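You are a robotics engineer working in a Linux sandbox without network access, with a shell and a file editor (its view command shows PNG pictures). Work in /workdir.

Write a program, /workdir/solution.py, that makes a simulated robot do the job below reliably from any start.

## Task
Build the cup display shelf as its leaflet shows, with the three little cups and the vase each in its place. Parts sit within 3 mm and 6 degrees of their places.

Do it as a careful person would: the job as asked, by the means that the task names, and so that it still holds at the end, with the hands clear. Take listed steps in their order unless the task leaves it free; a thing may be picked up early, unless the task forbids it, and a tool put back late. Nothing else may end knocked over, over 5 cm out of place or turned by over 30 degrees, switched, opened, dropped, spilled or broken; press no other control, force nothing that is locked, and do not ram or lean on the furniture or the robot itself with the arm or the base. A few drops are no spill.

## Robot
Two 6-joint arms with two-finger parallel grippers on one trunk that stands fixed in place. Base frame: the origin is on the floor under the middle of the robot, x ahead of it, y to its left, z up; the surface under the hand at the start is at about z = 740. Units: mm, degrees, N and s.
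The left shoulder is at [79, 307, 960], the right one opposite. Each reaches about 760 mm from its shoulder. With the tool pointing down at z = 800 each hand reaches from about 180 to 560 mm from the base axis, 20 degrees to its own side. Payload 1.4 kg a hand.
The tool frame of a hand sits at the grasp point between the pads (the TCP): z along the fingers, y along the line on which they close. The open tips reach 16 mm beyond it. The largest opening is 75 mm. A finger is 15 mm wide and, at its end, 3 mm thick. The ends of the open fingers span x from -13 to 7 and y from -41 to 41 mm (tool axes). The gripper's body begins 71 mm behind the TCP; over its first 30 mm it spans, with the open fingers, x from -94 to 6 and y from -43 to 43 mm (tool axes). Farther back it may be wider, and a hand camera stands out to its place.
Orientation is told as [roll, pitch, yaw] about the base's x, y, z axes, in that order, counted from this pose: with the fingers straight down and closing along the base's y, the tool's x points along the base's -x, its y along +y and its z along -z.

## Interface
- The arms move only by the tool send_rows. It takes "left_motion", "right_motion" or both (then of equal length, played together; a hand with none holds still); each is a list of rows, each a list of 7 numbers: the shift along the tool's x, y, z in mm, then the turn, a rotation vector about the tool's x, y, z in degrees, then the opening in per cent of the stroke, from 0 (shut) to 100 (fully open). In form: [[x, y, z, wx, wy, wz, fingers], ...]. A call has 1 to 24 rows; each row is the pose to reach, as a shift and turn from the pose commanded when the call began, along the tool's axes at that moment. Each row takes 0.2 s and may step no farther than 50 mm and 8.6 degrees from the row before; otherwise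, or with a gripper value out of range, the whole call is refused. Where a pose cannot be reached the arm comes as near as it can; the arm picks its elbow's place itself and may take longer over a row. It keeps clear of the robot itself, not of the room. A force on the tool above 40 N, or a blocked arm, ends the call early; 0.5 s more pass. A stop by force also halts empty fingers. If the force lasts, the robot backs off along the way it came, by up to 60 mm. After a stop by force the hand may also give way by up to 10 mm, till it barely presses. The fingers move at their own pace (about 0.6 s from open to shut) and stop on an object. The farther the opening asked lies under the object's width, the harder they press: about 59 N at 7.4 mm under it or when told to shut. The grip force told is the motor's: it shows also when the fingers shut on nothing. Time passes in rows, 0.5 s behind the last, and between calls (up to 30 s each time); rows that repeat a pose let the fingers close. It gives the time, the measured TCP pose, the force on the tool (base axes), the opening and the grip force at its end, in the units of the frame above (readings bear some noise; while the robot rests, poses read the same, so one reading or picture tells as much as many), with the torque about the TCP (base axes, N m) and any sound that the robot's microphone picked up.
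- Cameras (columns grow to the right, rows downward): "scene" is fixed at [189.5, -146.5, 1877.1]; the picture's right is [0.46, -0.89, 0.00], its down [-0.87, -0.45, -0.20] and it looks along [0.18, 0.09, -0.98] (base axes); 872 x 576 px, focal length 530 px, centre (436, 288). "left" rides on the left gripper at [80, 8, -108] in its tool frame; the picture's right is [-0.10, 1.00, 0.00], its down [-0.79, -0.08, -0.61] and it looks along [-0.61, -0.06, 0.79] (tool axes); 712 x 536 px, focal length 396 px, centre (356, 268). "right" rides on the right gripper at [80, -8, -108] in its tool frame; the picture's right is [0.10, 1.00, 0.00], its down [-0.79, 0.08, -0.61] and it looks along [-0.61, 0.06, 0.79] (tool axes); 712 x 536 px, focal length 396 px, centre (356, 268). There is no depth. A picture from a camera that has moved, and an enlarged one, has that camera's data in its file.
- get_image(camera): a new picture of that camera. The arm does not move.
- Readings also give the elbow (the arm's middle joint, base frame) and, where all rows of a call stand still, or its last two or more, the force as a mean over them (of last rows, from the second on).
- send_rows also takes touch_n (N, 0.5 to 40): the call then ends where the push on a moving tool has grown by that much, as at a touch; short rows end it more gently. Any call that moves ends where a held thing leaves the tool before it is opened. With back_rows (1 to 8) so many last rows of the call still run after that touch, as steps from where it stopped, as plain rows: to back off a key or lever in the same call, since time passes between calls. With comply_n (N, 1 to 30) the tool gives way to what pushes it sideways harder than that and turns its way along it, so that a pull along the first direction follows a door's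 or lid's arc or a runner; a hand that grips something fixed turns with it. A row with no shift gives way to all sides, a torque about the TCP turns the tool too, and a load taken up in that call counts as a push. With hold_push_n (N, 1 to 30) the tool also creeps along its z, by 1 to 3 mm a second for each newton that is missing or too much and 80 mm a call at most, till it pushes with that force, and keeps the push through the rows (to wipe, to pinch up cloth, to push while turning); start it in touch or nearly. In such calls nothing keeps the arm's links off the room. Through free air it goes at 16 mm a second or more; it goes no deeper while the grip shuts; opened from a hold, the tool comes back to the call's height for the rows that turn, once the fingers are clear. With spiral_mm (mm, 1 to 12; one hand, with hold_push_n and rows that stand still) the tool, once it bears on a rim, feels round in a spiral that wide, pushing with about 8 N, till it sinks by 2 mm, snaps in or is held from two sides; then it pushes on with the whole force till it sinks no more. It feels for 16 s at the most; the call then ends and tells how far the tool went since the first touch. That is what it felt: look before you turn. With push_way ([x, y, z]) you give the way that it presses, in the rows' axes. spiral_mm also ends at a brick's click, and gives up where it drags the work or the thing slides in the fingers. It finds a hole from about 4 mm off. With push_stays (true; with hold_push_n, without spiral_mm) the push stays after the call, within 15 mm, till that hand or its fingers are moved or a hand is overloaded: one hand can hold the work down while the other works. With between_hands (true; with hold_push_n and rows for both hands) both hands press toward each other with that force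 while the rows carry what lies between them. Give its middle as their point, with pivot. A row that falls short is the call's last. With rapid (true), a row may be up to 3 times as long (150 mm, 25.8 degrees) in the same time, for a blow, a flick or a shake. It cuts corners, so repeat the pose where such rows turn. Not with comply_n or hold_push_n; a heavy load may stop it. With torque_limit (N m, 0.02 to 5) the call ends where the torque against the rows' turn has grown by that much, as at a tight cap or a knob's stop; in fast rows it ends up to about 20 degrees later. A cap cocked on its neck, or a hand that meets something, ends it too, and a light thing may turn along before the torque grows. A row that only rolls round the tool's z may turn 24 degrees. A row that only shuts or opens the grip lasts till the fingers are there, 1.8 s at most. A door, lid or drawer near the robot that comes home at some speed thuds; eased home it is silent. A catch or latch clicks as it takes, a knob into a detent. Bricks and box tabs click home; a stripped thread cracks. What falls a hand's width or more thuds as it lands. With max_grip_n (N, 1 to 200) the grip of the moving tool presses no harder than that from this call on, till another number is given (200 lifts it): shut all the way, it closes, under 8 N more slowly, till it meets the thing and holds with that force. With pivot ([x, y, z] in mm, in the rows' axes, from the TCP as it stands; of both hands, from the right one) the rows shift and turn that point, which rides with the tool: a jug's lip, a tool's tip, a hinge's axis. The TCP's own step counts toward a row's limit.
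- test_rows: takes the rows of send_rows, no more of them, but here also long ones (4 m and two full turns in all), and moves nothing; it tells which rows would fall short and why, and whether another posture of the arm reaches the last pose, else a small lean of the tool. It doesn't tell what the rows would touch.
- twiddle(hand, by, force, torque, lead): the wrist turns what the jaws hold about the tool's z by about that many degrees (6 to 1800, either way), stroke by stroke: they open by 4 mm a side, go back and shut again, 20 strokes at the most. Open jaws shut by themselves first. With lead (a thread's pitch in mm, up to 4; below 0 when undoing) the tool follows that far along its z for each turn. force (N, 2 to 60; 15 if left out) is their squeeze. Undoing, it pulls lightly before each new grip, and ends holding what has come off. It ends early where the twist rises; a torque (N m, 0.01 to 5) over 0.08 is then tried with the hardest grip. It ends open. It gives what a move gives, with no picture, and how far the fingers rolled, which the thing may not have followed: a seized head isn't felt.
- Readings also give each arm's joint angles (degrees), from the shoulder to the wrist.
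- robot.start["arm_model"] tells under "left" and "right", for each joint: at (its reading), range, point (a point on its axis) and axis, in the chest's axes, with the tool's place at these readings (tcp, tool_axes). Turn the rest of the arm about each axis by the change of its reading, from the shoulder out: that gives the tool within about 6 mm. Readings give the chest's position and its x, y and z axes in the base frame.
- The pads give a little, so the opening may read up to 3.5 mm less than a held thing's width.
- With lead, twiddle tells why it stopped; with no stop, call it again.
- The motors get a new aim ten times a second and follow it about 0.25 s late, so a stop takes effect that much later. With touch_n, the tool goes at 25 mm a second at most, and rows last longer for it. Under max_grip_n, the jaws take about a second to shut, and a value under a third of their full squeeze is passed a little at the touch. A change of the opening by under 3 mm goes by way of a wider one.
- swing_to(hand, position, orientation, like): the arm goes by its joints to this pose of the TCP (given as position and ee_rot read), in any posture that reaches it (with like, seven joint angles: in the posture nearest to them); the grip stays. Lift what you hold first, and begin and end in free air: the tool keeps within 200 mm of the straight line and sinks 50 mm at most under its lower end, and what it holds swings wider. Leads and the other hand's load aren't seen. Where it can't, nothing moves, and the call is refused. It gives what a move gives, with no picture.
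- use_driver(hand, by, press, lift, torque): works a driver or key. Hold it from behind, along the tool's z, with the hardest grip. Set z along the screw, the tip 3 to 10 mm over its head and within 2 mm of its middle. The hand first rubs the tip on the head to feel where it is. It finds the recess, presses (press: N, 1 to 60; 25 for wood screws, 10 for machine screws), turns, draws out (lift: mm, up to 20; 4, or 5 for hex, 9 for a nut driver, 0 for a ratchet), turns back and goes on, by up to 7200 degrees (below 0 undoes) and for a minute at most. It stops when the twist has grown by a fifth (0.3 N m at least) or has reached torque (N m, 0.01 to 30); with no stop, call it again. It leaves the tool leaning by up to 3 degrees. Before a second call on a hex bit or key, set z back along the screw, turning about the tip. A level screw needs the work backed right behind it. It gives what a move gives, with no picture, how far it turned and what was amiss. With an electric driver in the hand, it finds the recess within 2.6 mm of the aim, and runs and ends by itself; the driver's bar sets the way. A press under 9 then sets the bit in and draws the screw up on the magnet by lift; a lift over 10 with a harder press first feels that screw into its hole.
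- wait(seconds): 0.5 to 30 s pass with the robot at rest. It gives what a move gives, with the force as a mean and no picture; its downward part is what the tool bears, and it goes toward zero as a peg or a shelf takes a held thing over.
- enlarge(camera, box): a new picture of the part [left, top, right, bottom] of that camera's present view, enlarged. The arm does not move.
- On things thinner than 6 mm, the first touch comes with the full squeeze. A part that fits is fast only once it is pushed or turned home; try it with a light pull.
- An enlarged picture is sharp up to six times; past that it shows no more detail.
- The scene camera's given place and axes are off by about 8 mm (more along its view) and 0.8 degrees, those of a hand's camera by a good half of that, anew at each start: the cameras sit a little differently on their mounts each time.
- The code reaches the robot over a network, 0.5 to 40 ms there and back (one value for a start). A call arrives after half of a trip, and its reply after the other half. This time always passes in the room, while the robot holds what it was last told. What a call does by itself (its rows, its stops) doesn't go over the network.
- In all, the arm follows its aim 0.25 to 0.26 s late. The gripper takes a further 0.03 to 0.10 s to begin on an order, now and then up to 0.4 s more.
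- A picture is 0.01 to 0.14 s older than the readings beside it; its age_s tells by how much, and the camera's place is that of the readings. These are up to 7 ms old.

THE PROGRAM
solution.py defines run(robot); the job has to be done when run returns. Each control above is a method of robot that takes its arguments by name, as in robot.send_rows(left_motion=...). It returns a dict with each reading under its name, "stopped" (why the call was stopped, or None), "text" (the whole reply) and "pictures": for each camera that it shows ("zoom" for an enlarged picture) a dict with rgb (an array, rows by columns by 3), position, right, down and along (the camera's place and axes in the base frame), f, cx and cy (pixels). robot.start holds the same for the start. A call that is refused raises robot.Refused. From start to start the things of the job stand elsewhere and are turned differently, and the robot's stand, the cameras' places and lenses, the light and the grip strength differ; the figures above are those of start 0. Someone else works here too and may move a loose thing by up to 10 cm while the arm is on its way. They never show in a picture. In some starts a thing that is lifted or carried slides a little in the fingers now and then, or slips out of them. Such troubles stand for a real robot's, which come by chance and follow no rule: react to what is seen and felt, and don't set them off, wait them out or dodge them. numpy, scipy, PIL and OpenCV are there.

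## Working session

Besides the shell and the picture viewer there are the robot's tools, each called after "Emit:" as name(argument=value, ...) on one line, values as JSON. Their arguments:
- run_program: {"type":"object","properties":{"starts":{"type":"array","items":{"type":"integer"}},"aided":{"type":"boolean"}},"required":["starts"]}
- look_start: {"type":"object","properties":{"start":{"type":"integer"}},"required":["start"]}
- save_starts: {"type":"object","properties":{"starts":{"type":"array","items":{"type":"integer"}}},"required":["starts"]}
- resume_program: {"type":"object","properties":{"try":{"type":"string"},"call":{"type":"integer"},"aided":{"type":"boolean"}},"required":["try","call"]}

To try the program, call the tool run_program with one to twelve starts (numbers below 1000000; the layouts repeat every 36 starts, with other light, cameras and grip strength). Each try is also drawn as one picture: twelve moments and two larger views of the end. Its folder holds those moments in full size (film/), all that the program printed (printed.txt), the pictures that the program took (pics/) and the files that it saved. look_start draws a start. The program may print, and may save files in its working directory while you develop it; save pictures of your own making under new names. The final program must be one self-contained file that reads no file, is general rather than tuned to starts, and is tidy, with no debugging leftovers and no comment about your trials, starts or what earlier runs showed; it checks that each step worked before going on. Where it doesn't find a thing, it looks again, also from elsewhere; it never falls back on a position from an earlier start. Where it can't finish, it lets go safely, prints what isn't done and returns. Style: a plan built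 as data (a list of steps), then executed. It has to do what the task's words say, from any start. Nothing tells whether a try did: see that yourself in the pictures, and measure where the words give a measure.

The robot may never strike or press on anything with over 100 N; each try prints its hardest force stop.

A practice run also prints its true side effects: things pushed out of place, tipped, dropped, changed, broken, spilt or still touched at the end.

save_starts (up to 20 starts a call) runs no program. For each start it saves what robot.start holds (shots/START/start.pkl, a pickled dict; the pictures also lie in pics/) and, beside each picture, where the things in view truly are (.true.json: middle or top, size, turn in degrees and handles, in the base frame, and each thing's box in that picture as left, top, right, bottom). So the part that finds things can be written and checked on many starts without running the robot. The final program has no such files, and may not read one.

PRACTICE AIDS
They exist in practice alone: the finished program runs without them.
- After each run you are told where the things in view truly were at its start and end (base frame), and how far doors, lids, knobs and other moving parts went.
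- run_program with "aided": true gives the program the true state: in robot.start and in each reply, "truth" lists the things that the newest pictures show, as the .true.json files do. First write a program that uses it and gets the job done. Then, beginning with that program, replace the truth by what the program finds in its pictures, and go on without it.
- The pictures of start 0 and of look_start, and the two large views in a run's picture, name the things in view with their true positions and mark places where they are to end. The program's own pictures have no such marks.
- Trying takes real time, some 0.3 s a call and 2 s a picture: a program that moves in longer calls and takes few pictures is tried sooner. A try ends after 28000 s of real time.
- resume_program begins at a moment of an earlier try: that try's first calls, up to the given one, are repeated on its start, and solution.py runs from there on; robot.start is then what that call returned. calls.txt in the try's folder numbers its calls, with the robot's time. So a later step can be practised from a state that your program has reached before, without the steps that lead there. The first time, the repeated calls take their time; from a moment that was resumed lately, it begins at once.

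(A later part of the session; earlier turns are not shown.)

Emit:
run_program(starts=[0,1,2,3,4,5,6,7,8,9,10,11])

```text
start 0: the program crashed; ended at 62 s after 21 calls; force stops 0; side effects: none; picture: runs/008_start0/film.png
truly, at the start (base frame, mm): shelf plinth middle [469.0, -117.0, 751.0], turned -101.0 degrees; short upright middle [391.0, 254.0, 783.0], turned -69.0 degrees; short upright middle [409.0, 207.0, 783.0], turned -69.0 degrees; tall upright middle [466.0, 282.0, 817.0], turned -69.0 degrees; short upright middle [502.0, 189.0, 783.0], turned -69.0 degrees; tall upright middle [484.0, 236.0, 817.0], turned -69.0 degrees; short upright middle [519.0, 142.0, 783.0], turned -69.0 degrees; four-slot board middle [598.0, -53.0, 746.0], turned -93.0 degrees; three-slot board middle [322.0, -120.0, 746.0], turned -97.0 degrees; long top board middle [380.0, -438.0, 746.0], turned 84.0 degrees; end crest middle [454.0, 368.0, 760.0], turned 132.0 degrees; end crest middle [349.0, 30.0, 760.0], turned -123.0 degrees; thimble cup middle [286.0, -248.0, 756.0], turned -85.0 degrees; little vase middle [526.0, -457.0, 781.0], turned 121.0 degrees; thimble cup middle [604.0, -481.0, 756.0], turned 176.0 degrees; thimble cup middle [551.0, -343.0, 756.0], turned 178.0 degrees
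truly, at the end (base frame, mm): shelf plinth middle [469.0, -117.0, 751.0], turned -101.0 degrees; short upright middle [391.0, 254.0, 783.0], turned -69.0 degrees; short upright middle [409.0, 207.0, 783.0], turned -69.0 degrees; tall upright middle [466.0, 282.0, 817.0], turned -69.0 degrees; short upright middle [502.0, 189.0, 783.0], turned -69.0 degrees; tall upright middle [484.0, 236.0, 817.0], turned -69.0 degrees; short upright middle [519.0, 142.0, 783.0], turned -69.0 degrees; four-slot board middle [598.0, -53.0, 746.0], turned -93.0 degrees; three-slot board middle [322.0, -120.0, 746.0], turned -97.0 degrees; long top board middle [380.0, -438.0, 746.0], turned 84.0 degrees; end crest middle [454.0, 368.0, 760.0], turned 132.0 degrees; end crest middle [349.0, 30.0, 760.0], turned -123.0 degrees; thimble cup middle [286.0, -248.0, 756.0], turned -85.0 degrees; little vase middle [526.0, -457.0, 781.0], turned 121.0 degrees; thimble cup middle [604.0, -481.0, 756.0], turned 176.0 degrees; thimble cup middle [551.0, -343.0, 756.0], turned 178.0 degrees
Traceback (most recent call last):
  File "solution.py", line 1987, in run
    b = Builder(robot); b.search = lambda *a: None; b.survey(); _snap(b, 'think')
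                                                                ~~~~~^^^^^^^^^^^^
  File "solution.py", line 1971, in _snap
    _dump((b, tag, {k: _S[k] for k in ('calls', 'time')}), 'snap_%d.pkl' % _S['calls']); log('=====', tag, 'snapshot at call', _S['calls'])
    ~~~~~^^^^^^^^^^^^^^^^^^^^^^^^^^^^^^^^^^^^^^^^^^^^^^^^^^^^^^^^^^^^^^^^^^^^^^^^^^^^^^
  File "solution.py", line 1910, in _dump
    with open(f, 'wb') as h: _P(h).dump(o)
                             ~~~~~~~~~~^^^
AttributeError: Can't get local object 'run.<locals>.<lambda>'

During handling of the above exception, another exception occurred:

Traceback (most recent call last):
  File "solution.py", line 1993, in run
    b = _S['b']; _snap(b, 'end')
                 ~~~~~^^^^^^^^^^
  File "solution.py", line 1971, in _snap
    _dump((b, tag, {k: _S[k] for k in ('calls', 'time')}), 'snap_%d.pkl' % _S['calls']); log('=====', tag, 'snapshot at call', _S['calls'])
    ~~~~~^^^^^^^^^^^^^^^^^^^^^^^^^^^^^^^^^^^^^^^^^^^^^^^^^^^^^^^^^^^^^^^^^^^^^^^^^^^^^^
  File "solution.py", line 1910, in _dump
    with open(f, 'wb') as h: _P(h).dump(o)
                             ~~~~~~~~~~^^^
AttributeError: Can't get local object 'run.<locals>.<lambda>'

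start 1: the program crashed; ended at 67 s after 23 calls; force stops 0; side effects: none; picture: runs/008_start1/film.png
truly, at the start (base frame, mm): shelf plinth middle [324.0, -43.0, 751.0], turned -95.0 degrees; short upright middle [321.0, 338.0, 783.0], turned -85.0 degrees; short upright middle [325.0, 288.0, 783.0], turned -85.0 degrees; tall upright middle [400.0, 345.0, 817.0], turned -85.0 degrees; short upright middle [409.0, 245.0, 783.0], turned -85.0 degrees; tall upright middle [405.0, 295.0, 817.0], turned -85.0 degrees; short upright middle [413.0, 195.0, 783.0], turned -85.0 degrees; four-slot board middle [509.0, 48.0, 746.0], turned -96.0 degrees; three-slot board middle [458.0, -217.0, 746.0], turned -63.0 degrees; long top board middle [340.0, -456.0, 746.0], turned 56.0 degrees; end crest middle [422.0, 50.0, 760.0], turned 172.0 degrees; thimble cup middle [213.0, 4.0, 756.0], turned -71.0 degrees; little vase middle [214.0, -267.0, 781.0], turned -179.0 degrees; thimble cup middle [217.0, -84.0, 756.0], turned 109.0 degrees; thimble cup middle [347.0, -282.0, 756.0], turned 143.0 degrees; slotted parts holder middle [367.0, 267.0, 748.0], turned -85.0 degrees
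truly, at the end (base frame, mm): shelf plinth middle [324.0, -43.0, 751.0], turned -95.0 degrees; short upright middle [321.0, 338.0, 783.0], turned -85.0 degrees; short upright middle [325.0, 288.0, 783.0], turned -85.0 degrees; tall upright middle [400.0, 345.0, 817.0], turned -85.0 degrees; short upright middle [409.0, 245.0, 783.0], turned -85.0 degrees; tall upright middle [405.0, 295.0, 817.0], turned -85.0 degrees; short upright middle [413.0, 195.0, 783.0], turned -85.0 degrees; four-slot board middle [509.0, 48.0, 746.0], turned -96.0 degrees; three-slot board middle [458.0, -217.0, 746.0], turned -63.0 degrees; long top board middle [340.0, -456.0, 746.0], turned 56.0 degrees; end crest middle [422.0, 50.0, 760.0], turned 172.0 degrees; end crest middle [208.0, 121.0, 760.0], turned 90.0 degrees; thimble cup middle [213.0, 4.0, 756.0], turned -71.0 degrees; little vase middle [214.0, -267.0, 781.0], turned -179.0 degrees; thimble cup middle [217.0, -84.0, 756.0], turned 109.0 degrees; thimble cup middle [347.0, -282.0, 756.0], turned 143.0 degrees
Traceback (most recent call last):
  File "solution.py", line 1987, in run
    b = Builder(robot); b.search = lambda *a: None; b.survey(); _snap(b, 'think')
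                                                                ~~~~~^^^^^^^^^^^^
  File "solution.py", line 1971, in _snap
    _dump((b, tag, {k: _S[k] for k in ('calls', 'time')}), 'snap_%d.pkl' % _S['calls']); log('=====', tag, 'snapshot at call', _S['calls'])
    ~~~~~^^^^^^^^^^^^^^^^^^^^^^^^^^^^^^^^^^^^^^^^^^^^^^^^^^^^^^^^^^^^^^^^^^^^^^^^^^^^^^
  File "solution.py", line 1910, in _dump
    with open(f, 'wb') as h: _P(h).dump(o)
                             ~~~~~~~~~~^^^
AttributeError: Can't get local object 'run.<locals>.<lambda>'

During handling of the above exception, another exception occurred:

Traceback (most recent call last):
  File "solution.py", line 1993, in run
    b = _S['b']; _snap(b, 'end')
                 ~~~~~^^^^^^^^^^
  File "solution.py", line 1971, in _snap
    _dump((b, tag, {k: _S[k] for k in ('calls', 'time')}), 'snap_%d.pkl' % _S['calls']); log('=====', tag, 'snapshot at call', _S['calls'])
    ~~~~~^^^^^^^^^^^^^^^^^^^^^^^^^^^^^^^^^^^^^^^^^^^^^^^^^^^^^^^^^^^^^^^^^^^^^^^^^^^^^^
  File "solution.py", line 1910, in _dump
    with open(f, 'wb') as h: _P(h).dump(o)
                             ~~~~~~~~~~^^^
AttributeError: Can't get local object 'run.<locals>.<lambda>'

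start 2: the program crashed; ended at 63 s after 22 calls; force stops 0; side effects: none; picture: runs/008_start2/film.png
truly, at the start (base frame, mm): shelf plinth middle [486.0, -129.0, 751.0], turned -103.0 degrees; short upright middle [465.0, 247.0, 783.0], turned -95.0 degrees; short upright middle [461.0, 198.0, 783.0], turned -95.0 degrees; tall upright middle [545.0, 240.0, 817.0], turned -95.0 degrees; short upright middle [536.0, 141.0, 783.0], turned -95.0 degrees; tall upright middle [540.0, 191.0, 817.0], turned -95.0 degrees; short upright middle [532.0, 91.0, 783.0], turned -95.0 degrees; four-slot board middle [636.0, 2.0, 746.0], turned -97.0 degrees; three-slot board middle [640.0, -205.0, 746.0], turned -102.0 degrees; long top board middle [400.0, -543.0, 746.0], turned 101.0 degrees; end crest middle [368.0, 150.0, 760.0], turned -160.0 degrees; end crest middle [531.0, 284.0, 762.0], turned 46.0 degrees; thimble cup middle [358.0, -253.0, 756.0], turned 144.0 degrees; little vase middle [502.0, -415.0, 781.0], turned 34.0 degrees; thimble cup middle [540.0, -495.0, 756.0], turned -105.0 degrees; thimble cup middle [591.0, -347.0, 756.0], turned 37.0 degrees
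truly, at the end (base frame, mm): shelf plinth middle [486.0, -129.0, 751.0], turned -103.0 degrees; short upright middle [465.0, 247.0, 783.0], turned -95.0 degrees; short upright middle [461.0, 198.0, 783.0], turned -95.0 degrees; tall upright middle [545.0, 240.0, 817.0], turned -95.0 degrees; short upright middle [536.0, 141.0, 783.0], turned -95.0 degrees; tall upright middle [540.0, 191.0, 817.0], turned -95.0 degrees; short upright middle [532.0, 91.0, 783.0], turned -95.0 degrees; four-slot board middle [636.0, 2.0, 746.0], turned -97.0 degrees; three-slot board middle [640.0, -205.0, 746.0], turned -102.0 degrees; long top board middle [400.0, -543.0, 746.0], turned 101.0 degrees; end crest middle [368.0, 150.0, 760.0], turned -160.0 degrees; end crest middle [531.0, 284.0, 762.0], turned 46.0 degrees; thimble cup middle [358.0, -253.0, 756.0], turned 144.0 degrees; little vase middle [502.0, -415.0, 781.0], turned 34.0 degrees; thimble cup middle [540.0, -495.0, 756.0], turned -105.0 degrees; thimble cup middle [591.0, -347.0, 756.0], turned 37.0 degrees
Traceback (most recent call last):
  File "solution.py", line 1987, in run
    b = Builder(robot); b.search = lambda *a: None; b.survey(); _snap(b, 'think')
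                                                                ~~~~~^^^^^^^^^^^^
  File "solution.py", line 1971, in _snap
    _dump((b, tag, {k: _S[k] for k in ('calls', 'time')}), 'snap_%d.pkl' % _S['calls']); log('=====', tag, 'snapshot at call', _S['calls'])
    ~~~~~^^^^^^^^^^^^^^^^^^^^^^^^^^^^^^^^^^^^^^^^^^^^^^^^^^^^^^^^^^^^^^^^^^^^^^^^^^^^^^
  File "solution.py", line 1910, in _dump
    with open(f, 'wb') as h: _P(h).dump(o)
                             ~~~~~~~~~~^^^
AttributeError: Can't get local object 'run.<locals>.<lambda>'

During handling of the above exception, another exception occurred:

Traceback (most recent call last):
  File "solution.py", line 1993, in run
    b = _S['b']; _snap(b, 'end')
                 ~~~~~^^^^^^^^^^
  File "solution.py", line 1971, in _snap
    _dump((b, tag, {k: _S[k] for k in ('calls', 'time')}), 'snap_%d.pkl' % _S['calls']); log('=====', tag, 'snapshot at call', _S['calls'])
    ~~~~~^^^^^^^^^^^^^^^^^^^^^^^^^^^^^^^^^^^^^^^^^^^^^^^^^^^^^^^^^^^^^^^^^^^^^^^^^^^^^^
  File "solution.py", line 1910, in _dump
    with open(f, 'wb') as h: _P(h).dump(o)
                             ~~~~~~~~~~^^^
AttributeError: Can't get local object 'run.<locals>.<lambda>'

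start 3: the program crashed; ended at 62 s after 22 calls; force stops 0; side effects: none; picture: runs/008_start3/film.png
truly, at the start (base frame, mm): shelf plinth middle [381.0, 5.0, 751.0], turned -86.0 degrees; short upright middle [374.0, 362.0, 783.0], turned -87.0 degrees; short upright middle [377.0, 312.0, 783.0], turned -87.0 degrees; tall upright middle [454.0, 367.0, 817.0], turned -87.0 degrees; short upright middle [459.0, 267.0, 783.0], turned -87.0 degrees; tall upright middle [457.0, 317.0, 817.0], turned -87.0 degrees; short upright middle [462.0, 217.0, 783.0], turned -87.0 degrees; four-slot board middle [567.0, 155.0, 746.0], turned -84.0 degrees; three-slot board middle [530.0, -53.0, 746.0], turned -71.0 degrees; long top board middle [327.0, -277.0, 746.0], turned 113.0 degrees; end crest middle [507.0, 431.0, 760.0], turned 78.0 degrees; end crest middle [282.0, 316.0, 760.0], turned 179.0 degrees; thimble cup middle [543.0, -373.0, 756.0], turned 46.0 degrees; little vase middle [448.0, -403.0, 781.0], turned -37.0 degrees; thimble cup middle [271.0, -109.0, 756.0], turned 163.0 degrees; thimble cup middle [434.0, -226.0, 756.0], turned 91.0 degrees
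truly, at the end (base frame, mm): shelf plinth middle [381.0, 5.0, 751.0], turned -86.0 degrees; short upright middle [374.0, 362.0, 783.0], turned -87.0 degrees; short upright middle [377.0, 312.0, 783.0], turned -87.0 degrees; tall upright middle [454.0, 367.0, 817.0], turned -87.0 degrees; short upright middle [459.0, 267.0, 783.0], turned -87.0 degrees; tall upright middle [457.0, 317.0, 817.0], turned -87.0 degrees; short upright middle [462.0, 217.0, 783.0], turned -87.0 degrees; four-slot board middle [567.0, 155.0, 746.0], turned -84.0 degrees; three-slot board middle [530.0, -53.0, 746.0], turned -71.0 degrees; long top board middle [327.0, -277.0, 746.0], turned 113.0 degrees; end crest middle [507.0, 431.0, 760.0], turned 78.0 degrees; end crest middle [282.0, 316.0, 760.0], turned 179.0 degrees; thimble cup middle [543.0, -373.0, 756.0], turned 46.0 degrees; little vase middle [448.0, -403.0, 781.0], turned -37.0 degrees; thimble cup middle [271.0, -109.0, 756.0], turned 163.0 degrees; thimble cup middle [434.0, -226.0, 756.0], turned 91.0 degrees
Traceback (most recent call last):
  File "solution.py", line 1987, in run
    b = Builder(robot); b.search = lambda *a: None; b.survey(); _snap(b, 'think')
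                                                                ~~~~~^^^^^^^^^^^^
  File "solution.py", line 1971, in _snap
    _dump((b, tag, {k: _S[k] for k in ('calls', 'time')}), 'snap_%d.pkl' % _S['calls']); log('=====', tag, 'snapshot at call', _S['calls'])
    ~~~~~^^^^^^^^^^^^^^^^^^^^^^^^^^^^^^^^^^^^^^^^^^^^^^^^^^^^^^^^^^^^^^^^^^^^^^^^^^^^^^
  File "solution.py", line 1910, in _dump
    with open(f, 'wb') as h: _P(h).dump(o)
                             ~~~~~~~~~~^^^
AttributeError: Can't get local object 'run.<locals>.<lambda>'

During handling of the above exception, another exception occurred:

Traceback (most recent call last):
  File "solution.py", line 1993, in run
    b = _S['b']; _snap(b, 'end')
                 ~~~~~^^^^^^^^^^
  File "solution.py", line 1971, in _snap
    _dump((b, tag, {k: _S[k] for k in ('calls', 'time')}), 'snap_%d.pkl' % _S['calls']); log('=====', tag, 'snapshot at call', _S['calls'])
    ~~~~~^^^^^^^^^^^^^^^^^^^^^^^^^^^^^^^^^^^^^^^^^^^^^^^^^^^^^^^^^^^^^^^^^^^^^^^^^^^^^^
  File "solution.py", line 1910, in _dump
    with open(f, 'wb') as h: _P(h).dump(o)
                             ~~~~~~~~~~^^^
AttributeError: Can't get local object 'run.<locals>.<lambda>'

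start 4: the program crashed; ended at 61 s after 24 calls; force stops 0; side effects: none; picture: runs/008_start4/film.png
truly, at the start (base frame, mm): shelf plinth middle [469.0, -44.0, 751.0], turned -95.0 degrees; short upright middle [395.0, 349.0, 783.0], turned -91.0 degrees; short upright middle [395.0, 299.0, 783.0], turned -91.0 degrees; tall upright middle [475.0, 349.0, 817.0], turned -91.0 degrees; short upright middle [474.0, 249.0, 783.0], turned -91.0 degrees; tall upright middle [475.0, 299.0, 817.0], turned -91.0 degrees; short upright middle [474.0, 199.0, 783.0], turned -91.0 degrees; four-slot board middle [585.0, 80.0, 746.0], turned -90.0 degrees; three-slot board middle [340.0, -118.0, 746.0], turned 116.0 degrees; long top board middle [330.0, -338.0, 746.0], turned -91.0 degrees; end crest middle [567.0, 387.0, 760.0], turned -65.0 degrees; end crest middle [348.0, 32.0, 760.0], turned -74.0 degrees; thimble cup middle [502.0, -476.0, 756.0], turned 142.0 degrees; little vase middle [551.0, -371.0, 781.0], turned 96.0 degrees; thimble cup middle [604.0, -139.0, 756.0], turned 86.0 degrees; thimble cup middle [438.0, -395.0, 756.0], turned -25.0 degrees
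truly, at the end (base frame, mm): shelf plinth middle [469.0, -44.0, 751.0], turned -95.0 degrees; short upright middle [395.0, 349.0, 783.0], turned -91.0 degrees; short upright middle [395.0, 299.0, 783.0], turned -91.0 degrees; tall upright middle [475.0, 349.0, 817.0], turned -91.0 degrees; short upright middle [474.0, 249.0, 783.0], turned -91.0 degrees; tall upright middle [475.0, 299.0, 817.0], turned -91.0 degrees; short upright middle [474.0, 199.0, 783.0], turned -91.0 degrees; four-slot board middle [585.0, 80.0, 746.0], turned -90.0 degrees; three-slot board middle [340.0, -118.0, 746.0], turned 116.0 degrees; long top board middle [330.0, -338.0, 746.0], turned -91.0 degrees; end crest middle [567.0, 387.0, 760.0], turned -65.0 degrees; end crest middle [348.0, 32.0, 760.0], turned -74.0 degrees; thimble cup middle [502.0, -476.0, 756.0], turned 142.0 degrees; little vase middle [551.0, -371.0, 781.0], turned 96.0 degrees; thimble cup middle [604.0, -139.0, 756.0], turned 86.0 degrees; thimble cup middle [438.0, -395.0, 756.0], turned -25.0 degrees
Traceback (most recent call last):
  File "solution.py", line 1987, in run
    b = Builder(robot); b.search = lambda *a: None; b.survey(); _snap(b, 'think')
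                                                                ~~~~~^^^^^^^^^^^^
  File "solution.py", line 1971, in _snap
    _dump((b, tag, {k: _S[k] for k in ('calls', 'time')}), 'snap_%d.pkl' % _S['calls']); log('=====', tag, 'snapshot at call', _S['calls'])
    ~~~~~^^^^^^^^^^^^^^^^^^^^^^^^^^^^^^^^^^^^^^^^^^^^^^^^^^^^^^^^^^^^^^^^^^^^^^^^^^^^^^
  File "solution.py", line 1910, in _dump
    with open(f, 'wb') as h: _P(h).dump(o)
                             ~~~~~~~~~~^^^
AttributeError: Can't get local object 'run.<locals>.<lambda>'

During handling of the above exception, another exception occurred:

Traceback (most recent call last):
  File "solution.py", line 1993, in run
    b = _S['b']; _snap(b, 'end')
                 ~~~~~^^^^^^^^^^
  File "solution.py", line 1971, in _snap
    _dump((b, tag, {k: _S[k] for k in ('calls', 'time')}), 'snap_%d.pkl' % _S['calls']); log('=====', tag, 'snapshot at call', _S['calls'])
    ~~~~~^^^^^^^^^^^^^^^^^^^^^^^^^^^^^^^^^^^^^^^^^^^^^^^^^^^^^^^^^^^^^^^^^^^^^^^^^^^^^^
  File "solution.py", line 1910, in _dump
    with open(f, 'wb') as h: _P(h).dump(o)
                             ~~~~~~~~~~^^^
AttributeError: Can't get local object 'run.<locals>.<lambda>'

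start 5: the program crashed; ended at 62 s after 24 calls; force stops 0; side effects: none; picture: runs/008_start5/film.png
truly, at the start (base frame, mm): shelf plinth middle [467.0, 37.0, 751.0], turned 121.0 degrees; short upright middle [485.0, 375.0, 783.0], turned -90.0 degrees; short upright middle [485.0, 325.0, 783.0], turned -90.0 degrees; tall upright middle [565.0, 375.0, 817.0], turned -90.0 degrees; short upright middle [565.0, 275.0, 783.0], turned -90.0 degrees; tall upright middle [565.0, 325.0, 817.0], turned -90.0 degrees; short upright middle [565.0, 225.0, 783.0], turned -90.0 degrees; four-slot board middle [650.0, 60.0, 746.0], turned -89.0 degrees; three-slot board middle [650.0, -127.0, 746.0], turned -87.0 degrees; long top board middle [436.0, -305.0, 746.0], turned 80.0 degrees; end crest middle [383.0, 253.0, 760.0], turned 51.0 degrees; end crest middle [528.0, 453.0, 760.0], turned -81.0 degrees; thimble cup middle [577.0, -164.0, 756.0], turned -99.0 degrees; little vase middle [640.0, -251.0, 781.0], turned 58.0 degrees; thimble cup middle [555.0, -486.0, 756.0], turned -84.0 degrees; thimble cup middle [578.0, -341.0, 756.0], turned 124.0 degrees
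truly, at the end (base frame, mm): shelf plinth middle [467.0, 37.0, 751.0], turned 121.0 degrees; short upright middle [485.0, 375.0, 783.0], turned -90.0 degrees; short upright middle [485.0, 325.0, 783.0], turned -90.0 degrees; tall upright middle [565.0, 375.0, 817.0], turned -90.0 degrees; short upright middle [565.0, 275.0, 783.0], turned -90.0 degrees; tall upright middle [565.0, 325.0, 817.0], turned -90.0 degrees; short upright middle [565.0, 225.0, 783.0], turned -90.0 degrees; four-slot board middle [650.0, 60.0, 746.0], turned -89.0 degrees; three-slot board middle [650.0, -127.0, 746.0], turned -87.0 degrees; long top board middle [436.0, -305.0, 746.0], turned 80.0 degrees; end crest middle [383.0, 253.0, 760.0], turned 51.0 degrees; end crest middle [528.0, 453.0, 760.0], turned -81.0 degrees; thimble cup middle [577.0, -164.0, 756.0], turned -99.0 degrees; little vase middle [640.0, -251.0, 781.0], turned 58.0 degrees; thimble cup middle [555.0, -486.0, 756.0], turned -84.0 degrees; thimble cup middle [578.0, -341.0, 756.0], turned 124.0 degrees
Traceback (most recent call last):
  File "solution.py", line 1987, in run
    b = Builder(robot); b.search = lambda *a: None; b.survey(); _snap(b, 'think')
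                                                                ~~~~~^^^^^^^^^^^^
  File "solution.py", line 1971, in _snap
    _dump((b, tag, {k: _S[k] for k in ('calls', 'time')}), 'snap_%d.pkl' % _S['calls']); log('=====', tag, 'snapshot at call', _S['calls'])
    ~~~~~^^^^^^^^^^^^^^^^^^^^^^^^^^^^^^^^^^^^^^^^^^^^^^^^^^^^^^^^^^^^^^^^^^^^^^^^^^^^^^
  File "solution.py", line 1910, in _dump
    with open(f, 'wb') as h: _P(h).dump(o)
                             ~~~~~~~~~~^^^
AttributeError: Can't get local object 'run.<locals>.<lambda>'

During handling of the above exception, another exception occurred:

Traceback (most recent call last):
  File "solution.py", line 1993, in run
    b = _S['b']; _snap(b, 'end')
                 ~~~~~^^^^^^^^^^
  File "solution.py", line 1971, in _snap
    _dump((b, tag, {k: _S[k] for k in ('calls', 'time')}), 'snap_%d.pkl' % _S['calls']); log('=====', tag, 'snapshot at call', _S['calls'])
    ~~~~~^^^^^^^^^^^^^^^^^^^^^^^^^^^^^^^^^^^^^^^^^^^^^^^^^^^^^^^^^^^^^^^^^^^^^^^^^^^^^^
  File "solution.py", line 1910, in _dump
    with open(f, 'wb') as h: _P(h).dump(o)
                             ~~~~~~~~~~^^^
AttributeError: Can't get local object 'run.<locals>.<lambda>'

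start 6: the program crashed; ended at 63 s after 23 calls; force stops 0; side effects: none; picture: runs/008_start6/film.png
truly, at the start (base frame, mm): shelf plinth middle [410.0, 0.0, 751.0], turned -90.0 degrees; short upright middle [304.0, 343.0, 783.0], turned -79.0 degrees; short upright middle [314.0, 294.0, 783.0], turned -79.0 degrees; tall upright middle [383.0, 358.0, 817.0], turned -79.0 degrees; short upright middle [402.0, 260.0, 783.0], turned -79.0 degrees; tall upright middle [392.0, 309.0, 817.0], turned -79.0 degrees; short upright middle [411.0, 211.0, 783.0], turned -79.0 degrees; four-slot board middle [532.0, 145.0, 746.0], turned -99.0 degrees; three-slot board middle [532.0, -266.0, 746.0], turned -106.0 degrees; long top board middle [266.0, -238.0, 746.0], turned -93.0 degrees; end crest middle [404.0, 464.0, 760.0], turned 62.0 degrees; end crest middle [515.0, 322.0, 760.0], turned -93.0 degrees; thimble cup middle [515.0, -109.0, 756.0], turned -155.0 degrees; little vase middle [385.0, -258.0, 781.0], turned 129.0 degrees; thimble cup middle [316.0, -426.0, 756.0], turned -40.0 degrees; thimble cup middle [299.0, -15.0, 756.0], turned 136.0 degrees
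truly, at the end (base frame, mm): shelf plinth middle [410.0, 0.0, 751.0], turned -90.0 degrees; short upright middle [304.0, 343.0, 783.0], turned -79.0 degrees; short upright middle [314.0, 294.0, 783.0], turned -79.0 degrees; tall upright middle [383.0, 358.0, 817.0], turned -79.0 degrees; short upright middle [402.0, 260.0, 783.0], turned -79.0 degrees; tall upright middle [392.0, 309.0, 817.0], turned -79.0 degrees; short upright middle [411.0, 211.0, 783.0], turned -79.0 degrees; four-slot board middle [532.0, 145.0, 746.0], turned -99.0 degrees; three-slot board middle [532.0, -266.0, 746.0], turned -106.0 degrees; long top board middle [266.0, -238.0, 746.0], turned -93.0 degrees; end crest middle [404.0, 464.0, 760.0], turned 62.0 degrees; end crest middle [515.0, 322.0, 760.0], turned -93.0 degrees; thimble cup middle [515.0, -109.0, 756.0], turned -155.0 degrees; little vase middle [385.0, -258.0, 781.0], turned 129.0 degrees; thimble cup middle [316.0, -426.0, 756.0], turned -40.0 degrees; thimble cup middle [299.0, -15.0, 756.0], turned 136.0 degrees
Traceback (most recent call last):
  File "solution.py", line 1987, in run
    b = Builder(robot); b.search = lambda *a: None; b.survey(); _snap(b, 'think')
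                                                                ~~~~~^^^^^^^^^^^^
  File "solution.py", line 1971, in _snap
    _dump((b, tag, {k: _S[k] for k in ('calls', 'time')}), 'snap_%d.pkl' % _S['calls']); log('=====', tag, 'snapshot at call', _S['calls'])
    ~~~~~^^^^^^^^^^^^^^^^^^^^^^^^^^^^^^^^^^^^^^^^^^^^^^^^^^^^^^^^^^^^^^^^^^^^^^^^^^^^^^
  File "solution.py", line 1910, in _dump
    with open(f, 'wb') as h: _P(h).dump(o)
                             ~~~~~~~~~~^^^
AttributeError: Can't get local object 'run.<locals>.<lambda>'

During handling of the above exception, another exception occurred:

Traceback (most recent call last):
  File "solution.py", line 1993, in run
    b = _S['b']; _snap(b, 'end')
                 ~~~~~^^^^^^^^^^
  File "solution.py", line 1971, in _snap
    _dump((b, tag, {k: _S[k] for k in ('calls', 'time')}), 'snap_%d.pkl' % _S['calls']); log('=====', tag, 'snapshot at call', _S['calls'])
    ~~~~~^^^^^^^^^^^^^^^^^^^^^^^^^^^^^^^^^^^^^^^^^^^^^^^^^^^^^^^^^^^^^^^^^^^^^^^^^^^^^^
  File "solution.py", line 1910, in _dump
    with open(f, 'wb') as h: _P(h).dump(o)
                             ~~~~~~~~~~^^^
AttributeError: Can't get local object 'run.<locals>.<lambda>'

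start 7: the program crashed; ended at 58 s after 21 calls; force stops 0; side effects: none; picture: runs/008_start7/film.png
truly, at the start (base frame, mm): shelf plinth middle [404.0, -81.0, 751.0], turned -87.0 degrees; short upright middle [504.0, 256.0, 783.0], turned -86.0 degrees; short upright middle [508.0, 206.0, 783.0], turned -86.0 degrees; tall upright middle [584.0, 262.0, 817.0], turned -86.0 degrees; short upright middle [591.0, 162.0, 783.0], turned -86.0 degrees; tall upright middle [588.0, 212.0, 817.0], turned -86.0 degrees; short upright middle [595.0, 113.0, 783.0], turned -86.0 degrees; four-slot board middle [585.0, -24.0, 746.0], turned -92.0 degrees; three-slot board middle [510.0, -202.0, 746.0], turned -90.0 degrees; long top board middle [357.0, -357.0, 746.0], turned -74.0 degrees; end crest middle [308.0, 34.0, 760.0], turned -5.0 degrees; end crest middle [418.0, 164.0, 760.0], turned -59.0 degrees; thimble cup middle [585.0, -329.0, 756.0], turned -17.0 degrees; little vase middle [593.0, -582.0, 781.0], turned 87.0 degrees; thimble cup middle [555.0, -451.0, 756.0], turned -58.0 degrees; slotted parts holder middle [550.0, 184.0, 748.0], turned -86.0 degrees
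truly, at the end (base frame, mm): shelf plinth middle [404.0, -81.0, 751.0], turned -87.0 degrees; short upright middle [504.0, 256.0, 783.0], turned -86.0 degrees; short upright middle [508.0, 206.0, 783.0], turned -86.0 degrees; tall upright middle [584.0, 262.0, 817.0], turned -86.0 degrees; short upright middle [591.0, 162.0, 783.0], turned -86.0 degrees; tall upright middle [588.0, 212.0, 817.0], turned -86.0 degrees; short upright middle [595.0, 113.0, 783.0], turned -86.0 degrees; four-slot board middle [585.0, -24.0, 746.0], turned -92.0 degrees; three-slot board middle [510.0, -202.0, 746.0], turned -90.0 degrees; long top board middle [357.0, -357.0, 746.0], turned -74.0 degrees; end crest middle [308.0, 34.0, 760.0], turned -5.0 degrees; end crest middle [418.0, 164.0, 760.0], turned -59.0 degrees; thimble cup middle [585.0, -329.0, 756.0], turned -17.0 degrees; little vase middle [593.0, -582.0, 781.0], turned 87.0 degrees; thimble cup middle [383.0, -549.0, 756.0], turned -104.0 degrees; thimble cup middle [555.0, -451.0, 756.0], turned -58.0 degrees
Traceback (most recent call last):
  File "solution.py", line 1987, in run
    b = Builder(robot); b.search = lambda *a: None; b.survey(); _snap(b, 'think')
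                                                                ~~~~~^^^^^^^^^^^^
  File "solution.py", line 1971, in _snap
    _dump((b, tag, {k: _S[k] for k in ('calls', 'time')}), 'snap_%d.pkl' % _S['calls']); log('=====', tag, 'snapshot at call', _S['calls'])
    ~~~~~^^^^^^^^^^^^^^^^^^^^^^^^^^^^^^^^^^^^^^^^^^^^^^^^^^^^^^^^^^^^^^^^^^^^^^^^^^^^^^
  File "solution.py", line 1910, in _dump
    with open(f, 'wb') as h: _P(h).dump(o)
                             ~~~~~~~~~~^^^
AttributeError: Can't get local object 'run.<locals>.<lambda>'

During handling of the above exception, another exception occurred:

Traceback (most recent call last):
  File "solution.py", line 1993, in run
    b = _S['b']; _snap(b, 'end')
                 ~~~~~^^^^^^^^^^
  File "solution.py", line 1971, in _snap
    _dump((b, tag, {k: _S[k] for k in ('calls', 'time')}), 'snap_%d.pkl' % _S['calls']); log('=====', tag, 'snapshot at call', _S['calls'])
    ~~~~~^^^^^^^^^^^^^^^^^^^^^^^^^^^^^^^^^^^^^^^^^^^^^^^^^^^^^^^^^^^^^^^^^^^^^^^^^^^^^^
  File "solution.py", line 1910, in _dump
    with open(f, 'wb') as h: _P(h).dump(o)
                             ~~~~~~~~~~^^^
AttributeError: Can't get local object 'run.<locals>.<lambda>'

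start 8: the program crashed; ended at 61 s after 21 calls; force stops 0; side effects: none; picture: runs/008_start8/film.png
truly, at the start (base frame, mm): shelf plinth middle [486.0, -42.0, 751.0], turned -88.0 degrees; short upright middle [489.0, 398.0, 783.0], turned -92.0 degrees; short upright middle [487.0, 348.0, 783.0], turned -92.0 degrees; tall upright middle [568.0, 395.0, 817.0], turned -92.0 degrees; short upright middle [565.0, 295.0, 783.0], turned -92.0 degrees; tall upright middle [567.0, 345.0, 817.0], turned -92.0 degrees; short upright middle [563.0, 246.0, 783.0], turned -92.0 degrees; four-slot board middle [603.0, 83.0, 746.0], turned -94.0 degrees; three-slot board middle [592.0, -100.0, 746.0], turned -88.0 degrees; long top board middle [351.0, -172.0, 746.0], turned 91.0 degrees; end crest middle [386.0, 37.0, 760.0], turned -59.0 degrees; end crest middle [348.0, 360.0, 760.0], turned 113.0 degrees; thimble cup middle [559.0, -310.0, 756.0], turned -83.0 degrees; little vase middle [479.0, -440.0, 781.0], turned -42.0 degrees; thimble cup middle [472.0, -289.0, 756.0], turned -99.0 degrees; thimble cup middle [349.0, -434.0, 756.0], turned 151.0 degrees
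truly, at the end (base frame, mm): shelf plinth middle [486.0, -42.0, 751.0], turned -88.0 degrees; short upright middle [489.0, 398.0, 783.0], turned -92.0 degrees; short upright middle [487.0, 348.0, 783.0], turned -92.0 degrees; tall upright middle [568.0, 395.0, 817.0], turned -92.0 degrees; short upright middle [565.0, 295.0, 783.0], turned -92.0 degrees; tall upright middle [567.0, 345.0, 817.0], turned -92.0 degrees; short upright middle [563.0, 246.0, 783.0], turned -92.0 degrees; four-slot board middle [603.0, 83.0, 746.0], turned -94.0 degrees; three-slot board middle [592.0, -100.0, 746.0], turned -88.0 degrees; long top board middle [351.0, -172.0, 746.0], turned 91.0 degrees; end crest middle [386.0, 37.0, 760.0], turned -59.0 degrees; end crest middle [348.0, 360.0, 760.0], turned 113.0 degrees; thimble cup middle [559.0, -310.0, 756.0], turned -83.0 degrees; little vase middle [479.0, -440.0, 781.0], turned -42.0 degrees; thimble cup middle [472.0, -289.0, 756.0], turned -99.0 degrees; thimble cup middle [349.0, -434.0, 756.0], turned 151.0 degrees
Traceback (most recent call last):
  File "solution.py", line 1987, in run
    b = Builder(robot); b.search = lambda *a: None; b.survey(); _snap(b, 'think')
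                                                                ~~~~~^^^^^^^^^^^^
  File "solution.py", line 1971, in _snap
    _dump((b, tag, {k: _S[k] for k in ('calls', 'time')}), 'snap_%d.pkl' % _S['calls']); log('=====', tag, 'snapshot at call', _S['calls'])
    ~~~~~^^^^^^^^^^^^^^^^^^^^^^^^^^^^^^^^^^^^^^^^^^^^^^^^^^^^^^^^^^^^^^^^^^^^^^^^^^^^^^
  File "solution.py", line 1910, in _dump
    with open(f, 'wb') as h: _P(h).dump(o)
                             ~~~~~~~~~~^^^
AttributeError: Can't get local object 'run.<locals>.<lambda>'

During handling of the above exception, another exception occurred:

Traceback (most recent call last):
  File "solution.py", line 1993, in run
    b = _S['b']; _snap(b, 'end')
                 ~~~~~^^^^^^^^^^
  File "solution.py", line 1971, in _snap
    _dump((b, tag, {k: _S[k] for k in ('calls', 'time')}), 'snap_%d.pkl' % _S['calls']); log('=====', tag, 'snapshot at call', _S['calls'])
    ~~~~~^^^^^^^^^^^^^^^^^^^^^^^^^^^^^^^^^^^^^^^^^^^^^^^^^^^^^^^^^^^^^^^^^^^^^^^^^^^^^^
  File "solution.py", line 1910, in _dump
    with open(f, 'wb') as h: _P(h).dump(o)
                             ~~~~~~~~~~^^^
AttributeError: Can't get local object 'run.<locals>.<lambda>'

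start 9: the program crashed; ended at 67 s after 23 calls; force stops 0; side effects: none; picture: runs/008_start9/film.png
truly, at the start (base frame, mm): shelf plinth middle [397.0, -32.0, 751.0], turned -78.0 degrees; short upright middle [415.0, 374.0, 783.0], turned -95.0 degrees; short upright middle [411.0, 324.0, 783.0], turned -95.0 degrees; tall upright middle [495.0, 368.0, 817.0], turned -95.0 degrees; short upright middle [487.0, 268.0, 783.0], turned -95.0 degrees; tall upright middle [491.0, 318.0, 817.0], turned -95.0 degrees; short upright middle [483.0, 218.0, 783.0], turned -95.0 degrees; four-slot board middle [527.0, 18.0, 746.0], turned -89.0 degrees; three-slot board middle [533.0, -164.0, 746.0], turned -82.0 degrees; long top board middle [356.0, -378.0, 746.0], turned -86.0 degrees; end crest middle [274.0, 229.0, 760.0], turned 156.0 degrees; end crest middle [576.0, 181.0, 760.0], turned -55.0 degrees; thimble cup middle [267.0, -218.0, 756.0], turned -81.0 degrees; little vase middle [479.0, -502.0, 781.0], turned -145.0 degrees; thimble cup middle [442.0, -224.0, 756.0], turned 76.0 degrees; thimble cup middle [444.0, -305.0, 756.0], turned -89.0 degrees
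truly, at the end (base frame, mm): shelf plinth middle [397.0, -32.0, 751.0], turned -78.0 degrees; short upright middle [415.0, 374.0, 783.0], turned -95.0 degrees; short upright middle [411.0, 324.0, 783.0], turned -95.0 degrees; tall upright middle [495.0, 368.0, 817.0], turned -95.0 degrees; short upright middle [487.0, 268.0, 783.0], turned -95.0 degrees; tall upright middle [491.0, 318.0, 817.0], turned -95.0 degrees; short upright middle [483.0, 218.0, 783.0], turned -95.0 degrees; four-slot board middle [527.0, 18.0, 746.0], turned -89.0 degrees; three-slot board middle [533.0, -164.0, 746.0], turned -82.0 degrees; long top board middle [356.0, -378.0, 746.0], turned -86.0 degrees; end crest middle [274.0, 229.0, 760.0], turned 156.0 degrees; end crest middle [576.0, 181.0, 760.0], turned -55.0 degrees; thimble cup middle [267.0, -218.0, 756.0], turned -81.0 degrees; little vase middle [479.0, -502.0, 781.0], turned -145.0 degrees; thimble cup middle [442.0, -224.0, 756.0], turned 76.0 degrees; thimble cup middle [444.0, -305.0, 756.0], turned -89.0 degrees
Traceback (most recent call last):
  File "solution.py", line 1987, in run
    b = Builder(robot); b.search = lambda *a: None; b.survey(); _snap(b, 'think')
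                                                                ~~~~~^^^^^^^^^^^^
  File "solution.py", line 1971, in _snap
    _dump((b, tag, {k: _S[k] for k in ('calls', 'time')}), 'snap_%d.pkl' % _S['calls']); log('=====', tag, 'snapshot at call', _S['calls'])
    ~~~~~^^^^^^^^^^^^^^^^^^^^^^^^^^^^^^^^^^^^^^^^^^^^^^^^^^^^^^^^^^^^^^^^^^^^^^^^^^^^^^
  File "solution.py", line 1910, in _dump
    with open(f, 'wb') as h: _P(h).dump(o)
                             ~~~~~~~~~~^^^
AttributeError: Can't get local object 'run.<locals>.<lambda>'

During handling of the above exception, another exception occurred:

Traceback (most recent call last):
  File "solution.py", line 1993, in run
    b = _S['b']; _snap(b, 'end')
                 ~~~~~^^^^^^^^^^
  File "solution.py", line 1971, in _snap
    _dump((b, tag, {k: _S[k] for k in ('calls', 'time')}), 'snap_%d.pkl' % _S['calls']); log('=====', tag, 'snapshot at call', _S['calls'])
    ~~~~~^^^^^^^^^^^^^^^^^^^^^^^^^^^^^^^^^^^^^^^^^^^^^^^^^^^^^^^^^^^^^^^^^^^^^^^^^^^^^^
  File "solution.py", line 1910, in _dump
    with open(f, 'wb') as h: _P(h).dump(o)
                             ~~~~~~~~~~^^^
AttributeError: Can't get local object 'run.<locals>.<lambda>'

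start 10: the program crashed; ended at 63 s after 22 calls; force stops 0; side effects: none; picture: runs/008_start10/film.png
truly, at the start (base frame, mm): shelf plinth middle [415.0, -19.0, 751.0], turned -91.0 degrees; short upright middle [360.0, 379.0, 783.0], turned -80.0 degrees; short upright middle [369.0, 329.0, 783.0], turned -80.0 degrees; tall upright middle [439.0, 392.0, 817.0], turned -80.0 degrees; short upright middle [457.0, 294.0, 783.0], turned -80.0 degrees; tall upright middle [448.0, 343.0, 817.0], turned -80.0 degrees; short upright middle [465.0, 245.0, 783.0], turned -80.0 degrees; four-slot board middle [550.0, 91.0, 746.0], turned -91.0 degrees; three-slot board middle [532.0, -93.0, 746.0], turned -96.0 degrees; long top board middle [284.0, -336.0, 746.0], turned -103.0 degrees; end crest middle [257.0, 264.0, 760.0], turned 157.0 degrees; end crest middle [602.0, 345.0, 760.0], turned -136.0 degrees; thimble cup middle [487.0, -426.0, 756.0], turned 14.0 degrees; little vase middle [445.0, -313.0, 781.0], turned -74.0 degrees; thimble cup middle [288.0, -158.0, 756.0], turned -160.0 degrees; thimble cup middle [528.0, -331.0, 756.0], turned 103.0 degrees
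truly, at the end (base frame, mm): shelf plinth middle [415.0, -19.0, 751.0], turned -91.0 degrees; short upright middle [360.0, 379.0, 783.0], turned -80.0 degrees; short upright middle [369.0, 329.0, 783.0], turned -80.0 degrees; tall upright middle [439.0, 392.0, 817.0], turned -80.0 degrees; short upright middle [457.0, 294.0, 783.0], turned -80.0 degrees; tall upright middle [448.0, 343.0, 817.0], turned -80.0 degrees; short upright middle [465.0, 245.0, 783.0], turned -80.0 degrees; four-slot board middle [550.0, 91.0, 746.0], turned -91.0 degrees; three-slot board middle [532.0, -93.0, 746.0], turned -96.0 degrees; long top board middle [284.0, -336.0, 746.0], turned -103.0 degrees; end crest middle [257.0, 264.0, 760.0], turned 157.0 degrees; end crest middle [602.0, 345.0, 760.0], turned -136.0 degrees; thimble cup middle [487.0, -426.0, 756.0], turned 14.0 degrees; little vase middle [445.0, -313.0, 781.0], turned -74.0 degrees; thimble cup middle [288.0, -158.0, 756.0], turned -160.0 degrees; thimble cup middle [528.0, -331.0, 756.0], turned 103.0 degrees
Traceback (most recent call last):
  File "solution.py", line 1987, in run
    b = Builder(robot); b.search = lambda *a: None; b.survey(); _snap(b, 'think')
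                                                                ~~~~~^^^^^^^^^^^^
  File "solution.py", line 1971, in _snap
    _dump((b, tag, {k: _S[k] for k in ('calls', 'time')}), 'snap_%d.pkl' % _S['calls']); log('=====', tag, 'snapshot at call', _S['calls'])
    ~~~~~^^^^^^^^^^^^^^^^^^^^^^^^^^^^^^^^^^^^^^^^^^^^^^^^^^^^^^^^^^^^^^^^^^^^^^^^^^^^^^
  File "solution.py", line 1910, in _dump
    with open(f, 'wb') as h: _P(h).dump(o)
                             ~~~~~~~~~~^^^
AttributeError: Can't get local object 'run.<locals>.<lambda>'

During handling of the above exception, another exception occurred:

Traceback (most recent call last):
  File "solution.py", line 1993, in run
    b = _S['b']; _snap(b, 'end')
                 ~~~~~^^^^^^^^^^
  File "solution.py", line 1971, in _snap
    _dump((b, tag, {k: _S[k] for k in ('calls', 'time')}), 'snap_%d.pkl' % _S['calls']); log('=====', tag, 'snapshot at call', _S['calls'])
    ~~~~~^^^^^^^^^^^^^^^^^^^^^^^^^^^^^^^^^^^^^^^^^^^^^^^^^^^^^^^^^^^^^^^^^^^^^^^^^^^^^^
  File "solution.py", line 1910, in _dump
    with open(f, 'wb') as h: _P(h).dump(o)
                             ~~~~~~~~~~^^^
AttributeError: Can't get local object 'run.<locals>.<lambda>'

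start 11: the program crashed; ended at 69 s after 24 calls; force stops 0; side effects: none; picture: runs/008_start11/film.png
truly, at the start (base frame, mm): shelf plinth middle [423.0, -55.0, 751.0], turned 91.0 degrees; short upright middle [456.0, 423.0, 783.0], turned -104.0 degrees; short upright middle [443.0, 375.0, 783.0], turned -104.0 degrees; tall upright middle [533.0, 403.0, 817.0], turned -104.0 degrees; short upright middle [508.0, 306.0, 783.0], turned -104.0 degrees; tall upright middle [521.0, 355.0, 817.0], turned -104.0 degrees; short upright middle [496.0, 258.0, 783.0], turned -104.0 degrees; four-slot board middle [530.0, 78.0, 746.0], turned -89.0 degrees; three-slot board middle [523.0, -166.0, 746.0], turned -96.0 degrees; long top board middle [276.0, -271.0, 746.0], turned -92.0 degrees; end crest middle [258.0, 90.0, 760.0], turned -131.0 degrees; end crest middle [318.0, 356.0, 760.0], turned -76.0 degrees; thimble cup middle [296.0, -108.0, 756.0], turned 165.0 degrees; little vase middle [481.0, -309.0, 781.0], turned 48.0 degrees; thimble cup middle [391.0, -300.0, 756.0], turned 153.0 degrees; thimble cup middle [352.0, -475.0, 756.0], turned -151.0 degrees
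truly, at the end (base frame, mm): shelf plinth middle [423.0, -55.0, 751.0], turned 91.0 degrees; short upright middle [456.0, 423.0, 783.0], turned -104.0 degrees; short upright middle [443.0, 375.0, 783.0], turned -104.0 degrees; tall upright middle [533.0, 403.0, 817.0], turned -104.0 degrees; short upright middle [508.0, 306.0, 783.0], turned -104.0 degrees; tall upright middle [521.0, 355.0, 817.0], turned -104.0 degrees; short upright middle [496.0, 258.0, 783.0], turned -104.0 degrees; four-slot board middle [530.0, 78.0, 746.0], turned -89.0 degrees; three-slot board middle [523.0, -166.0, 746.0], turned -96.0 degrees; long top board middle [276.0, -271.0, 746.0], turned -92.0 degrees; end crest middle [258.0, 90.0, 760.0], turned -131.0 degrees; end crest middle [318.0, 356.0, 760.0], turned -76.0 degrees; thimble cup middle [296.0, -108.0, 756.0], turned 165.0 degrees; little vase middle [481.0, -309.0, 781.0], turned 48.0 degrees; thimble cup middle [391.0, -300.0, 756.0], turned 153.0 degrees; thimble cup middle [352.0, -475.0, 756.0], turned -151.0 degrees
Traceback (most recent call last):
  File "solution.py", line 1987, in run
    b = Builder(robot); b.search = lambda *a: None; b.survey(); _snap(b, 'think')
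                                                                ~~~~~^^^^^^^^^^^^
  File "solution.py", line 1971, in _snap
    _dump((b, tag, {k: _S[k] for k in ('calls', 'time')}), 'snap_%d.pkl' % _S['calls']); log('=====', tag, 'snapshot at call', _S['calls'])
    ~~~~~^^^^^^^^^^^^^^^^^^^^^^^^^^^^^^^^^^^^^^^^^^^^^^^^^^^^^^^^^^^^^^^^^^^^^^^^^^^^^^
  File "solution.py", line 1910, in _dump
    with open(f, 'wb') as h: _P(h).dump(o)
                             ~~~~~~~~~~^^^
AttributeError: Can't get local object 'run.<locals>.<lambda>'

During handling of the above exception, another exception occurred:

Traceback (most recent call last):
  File "solution.py", line 1993, in run
    b = _S['b']; _snap(b, 'end')
                 ~~~~~^^^^^^^^^^
  File "solution.py", line 1971, in _snap
    _dump((b, tag, {k: _S[k] for k in ('calls', 'time')}), 'snap_%d.pkl' % _S['calls']); log('=====', tag, 'snapshot at call', _S['calls'])
    ~~~~~^^^^^^^^^^^^^^^^^^^^^^^^^^^^^^^^^^^^^^^^^^^^^^^^^^^^^^^^^^^^^^^^^^^^^^^^^^^^^^
  File "solution.py", line 1910, in _dump
    with open(f, 'wb') as h: _P(h).dump(o)
                             ~~~~~~~~~~^^^
AttributeError: Can't get local object 'run.<locals>.<lambda>'
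```

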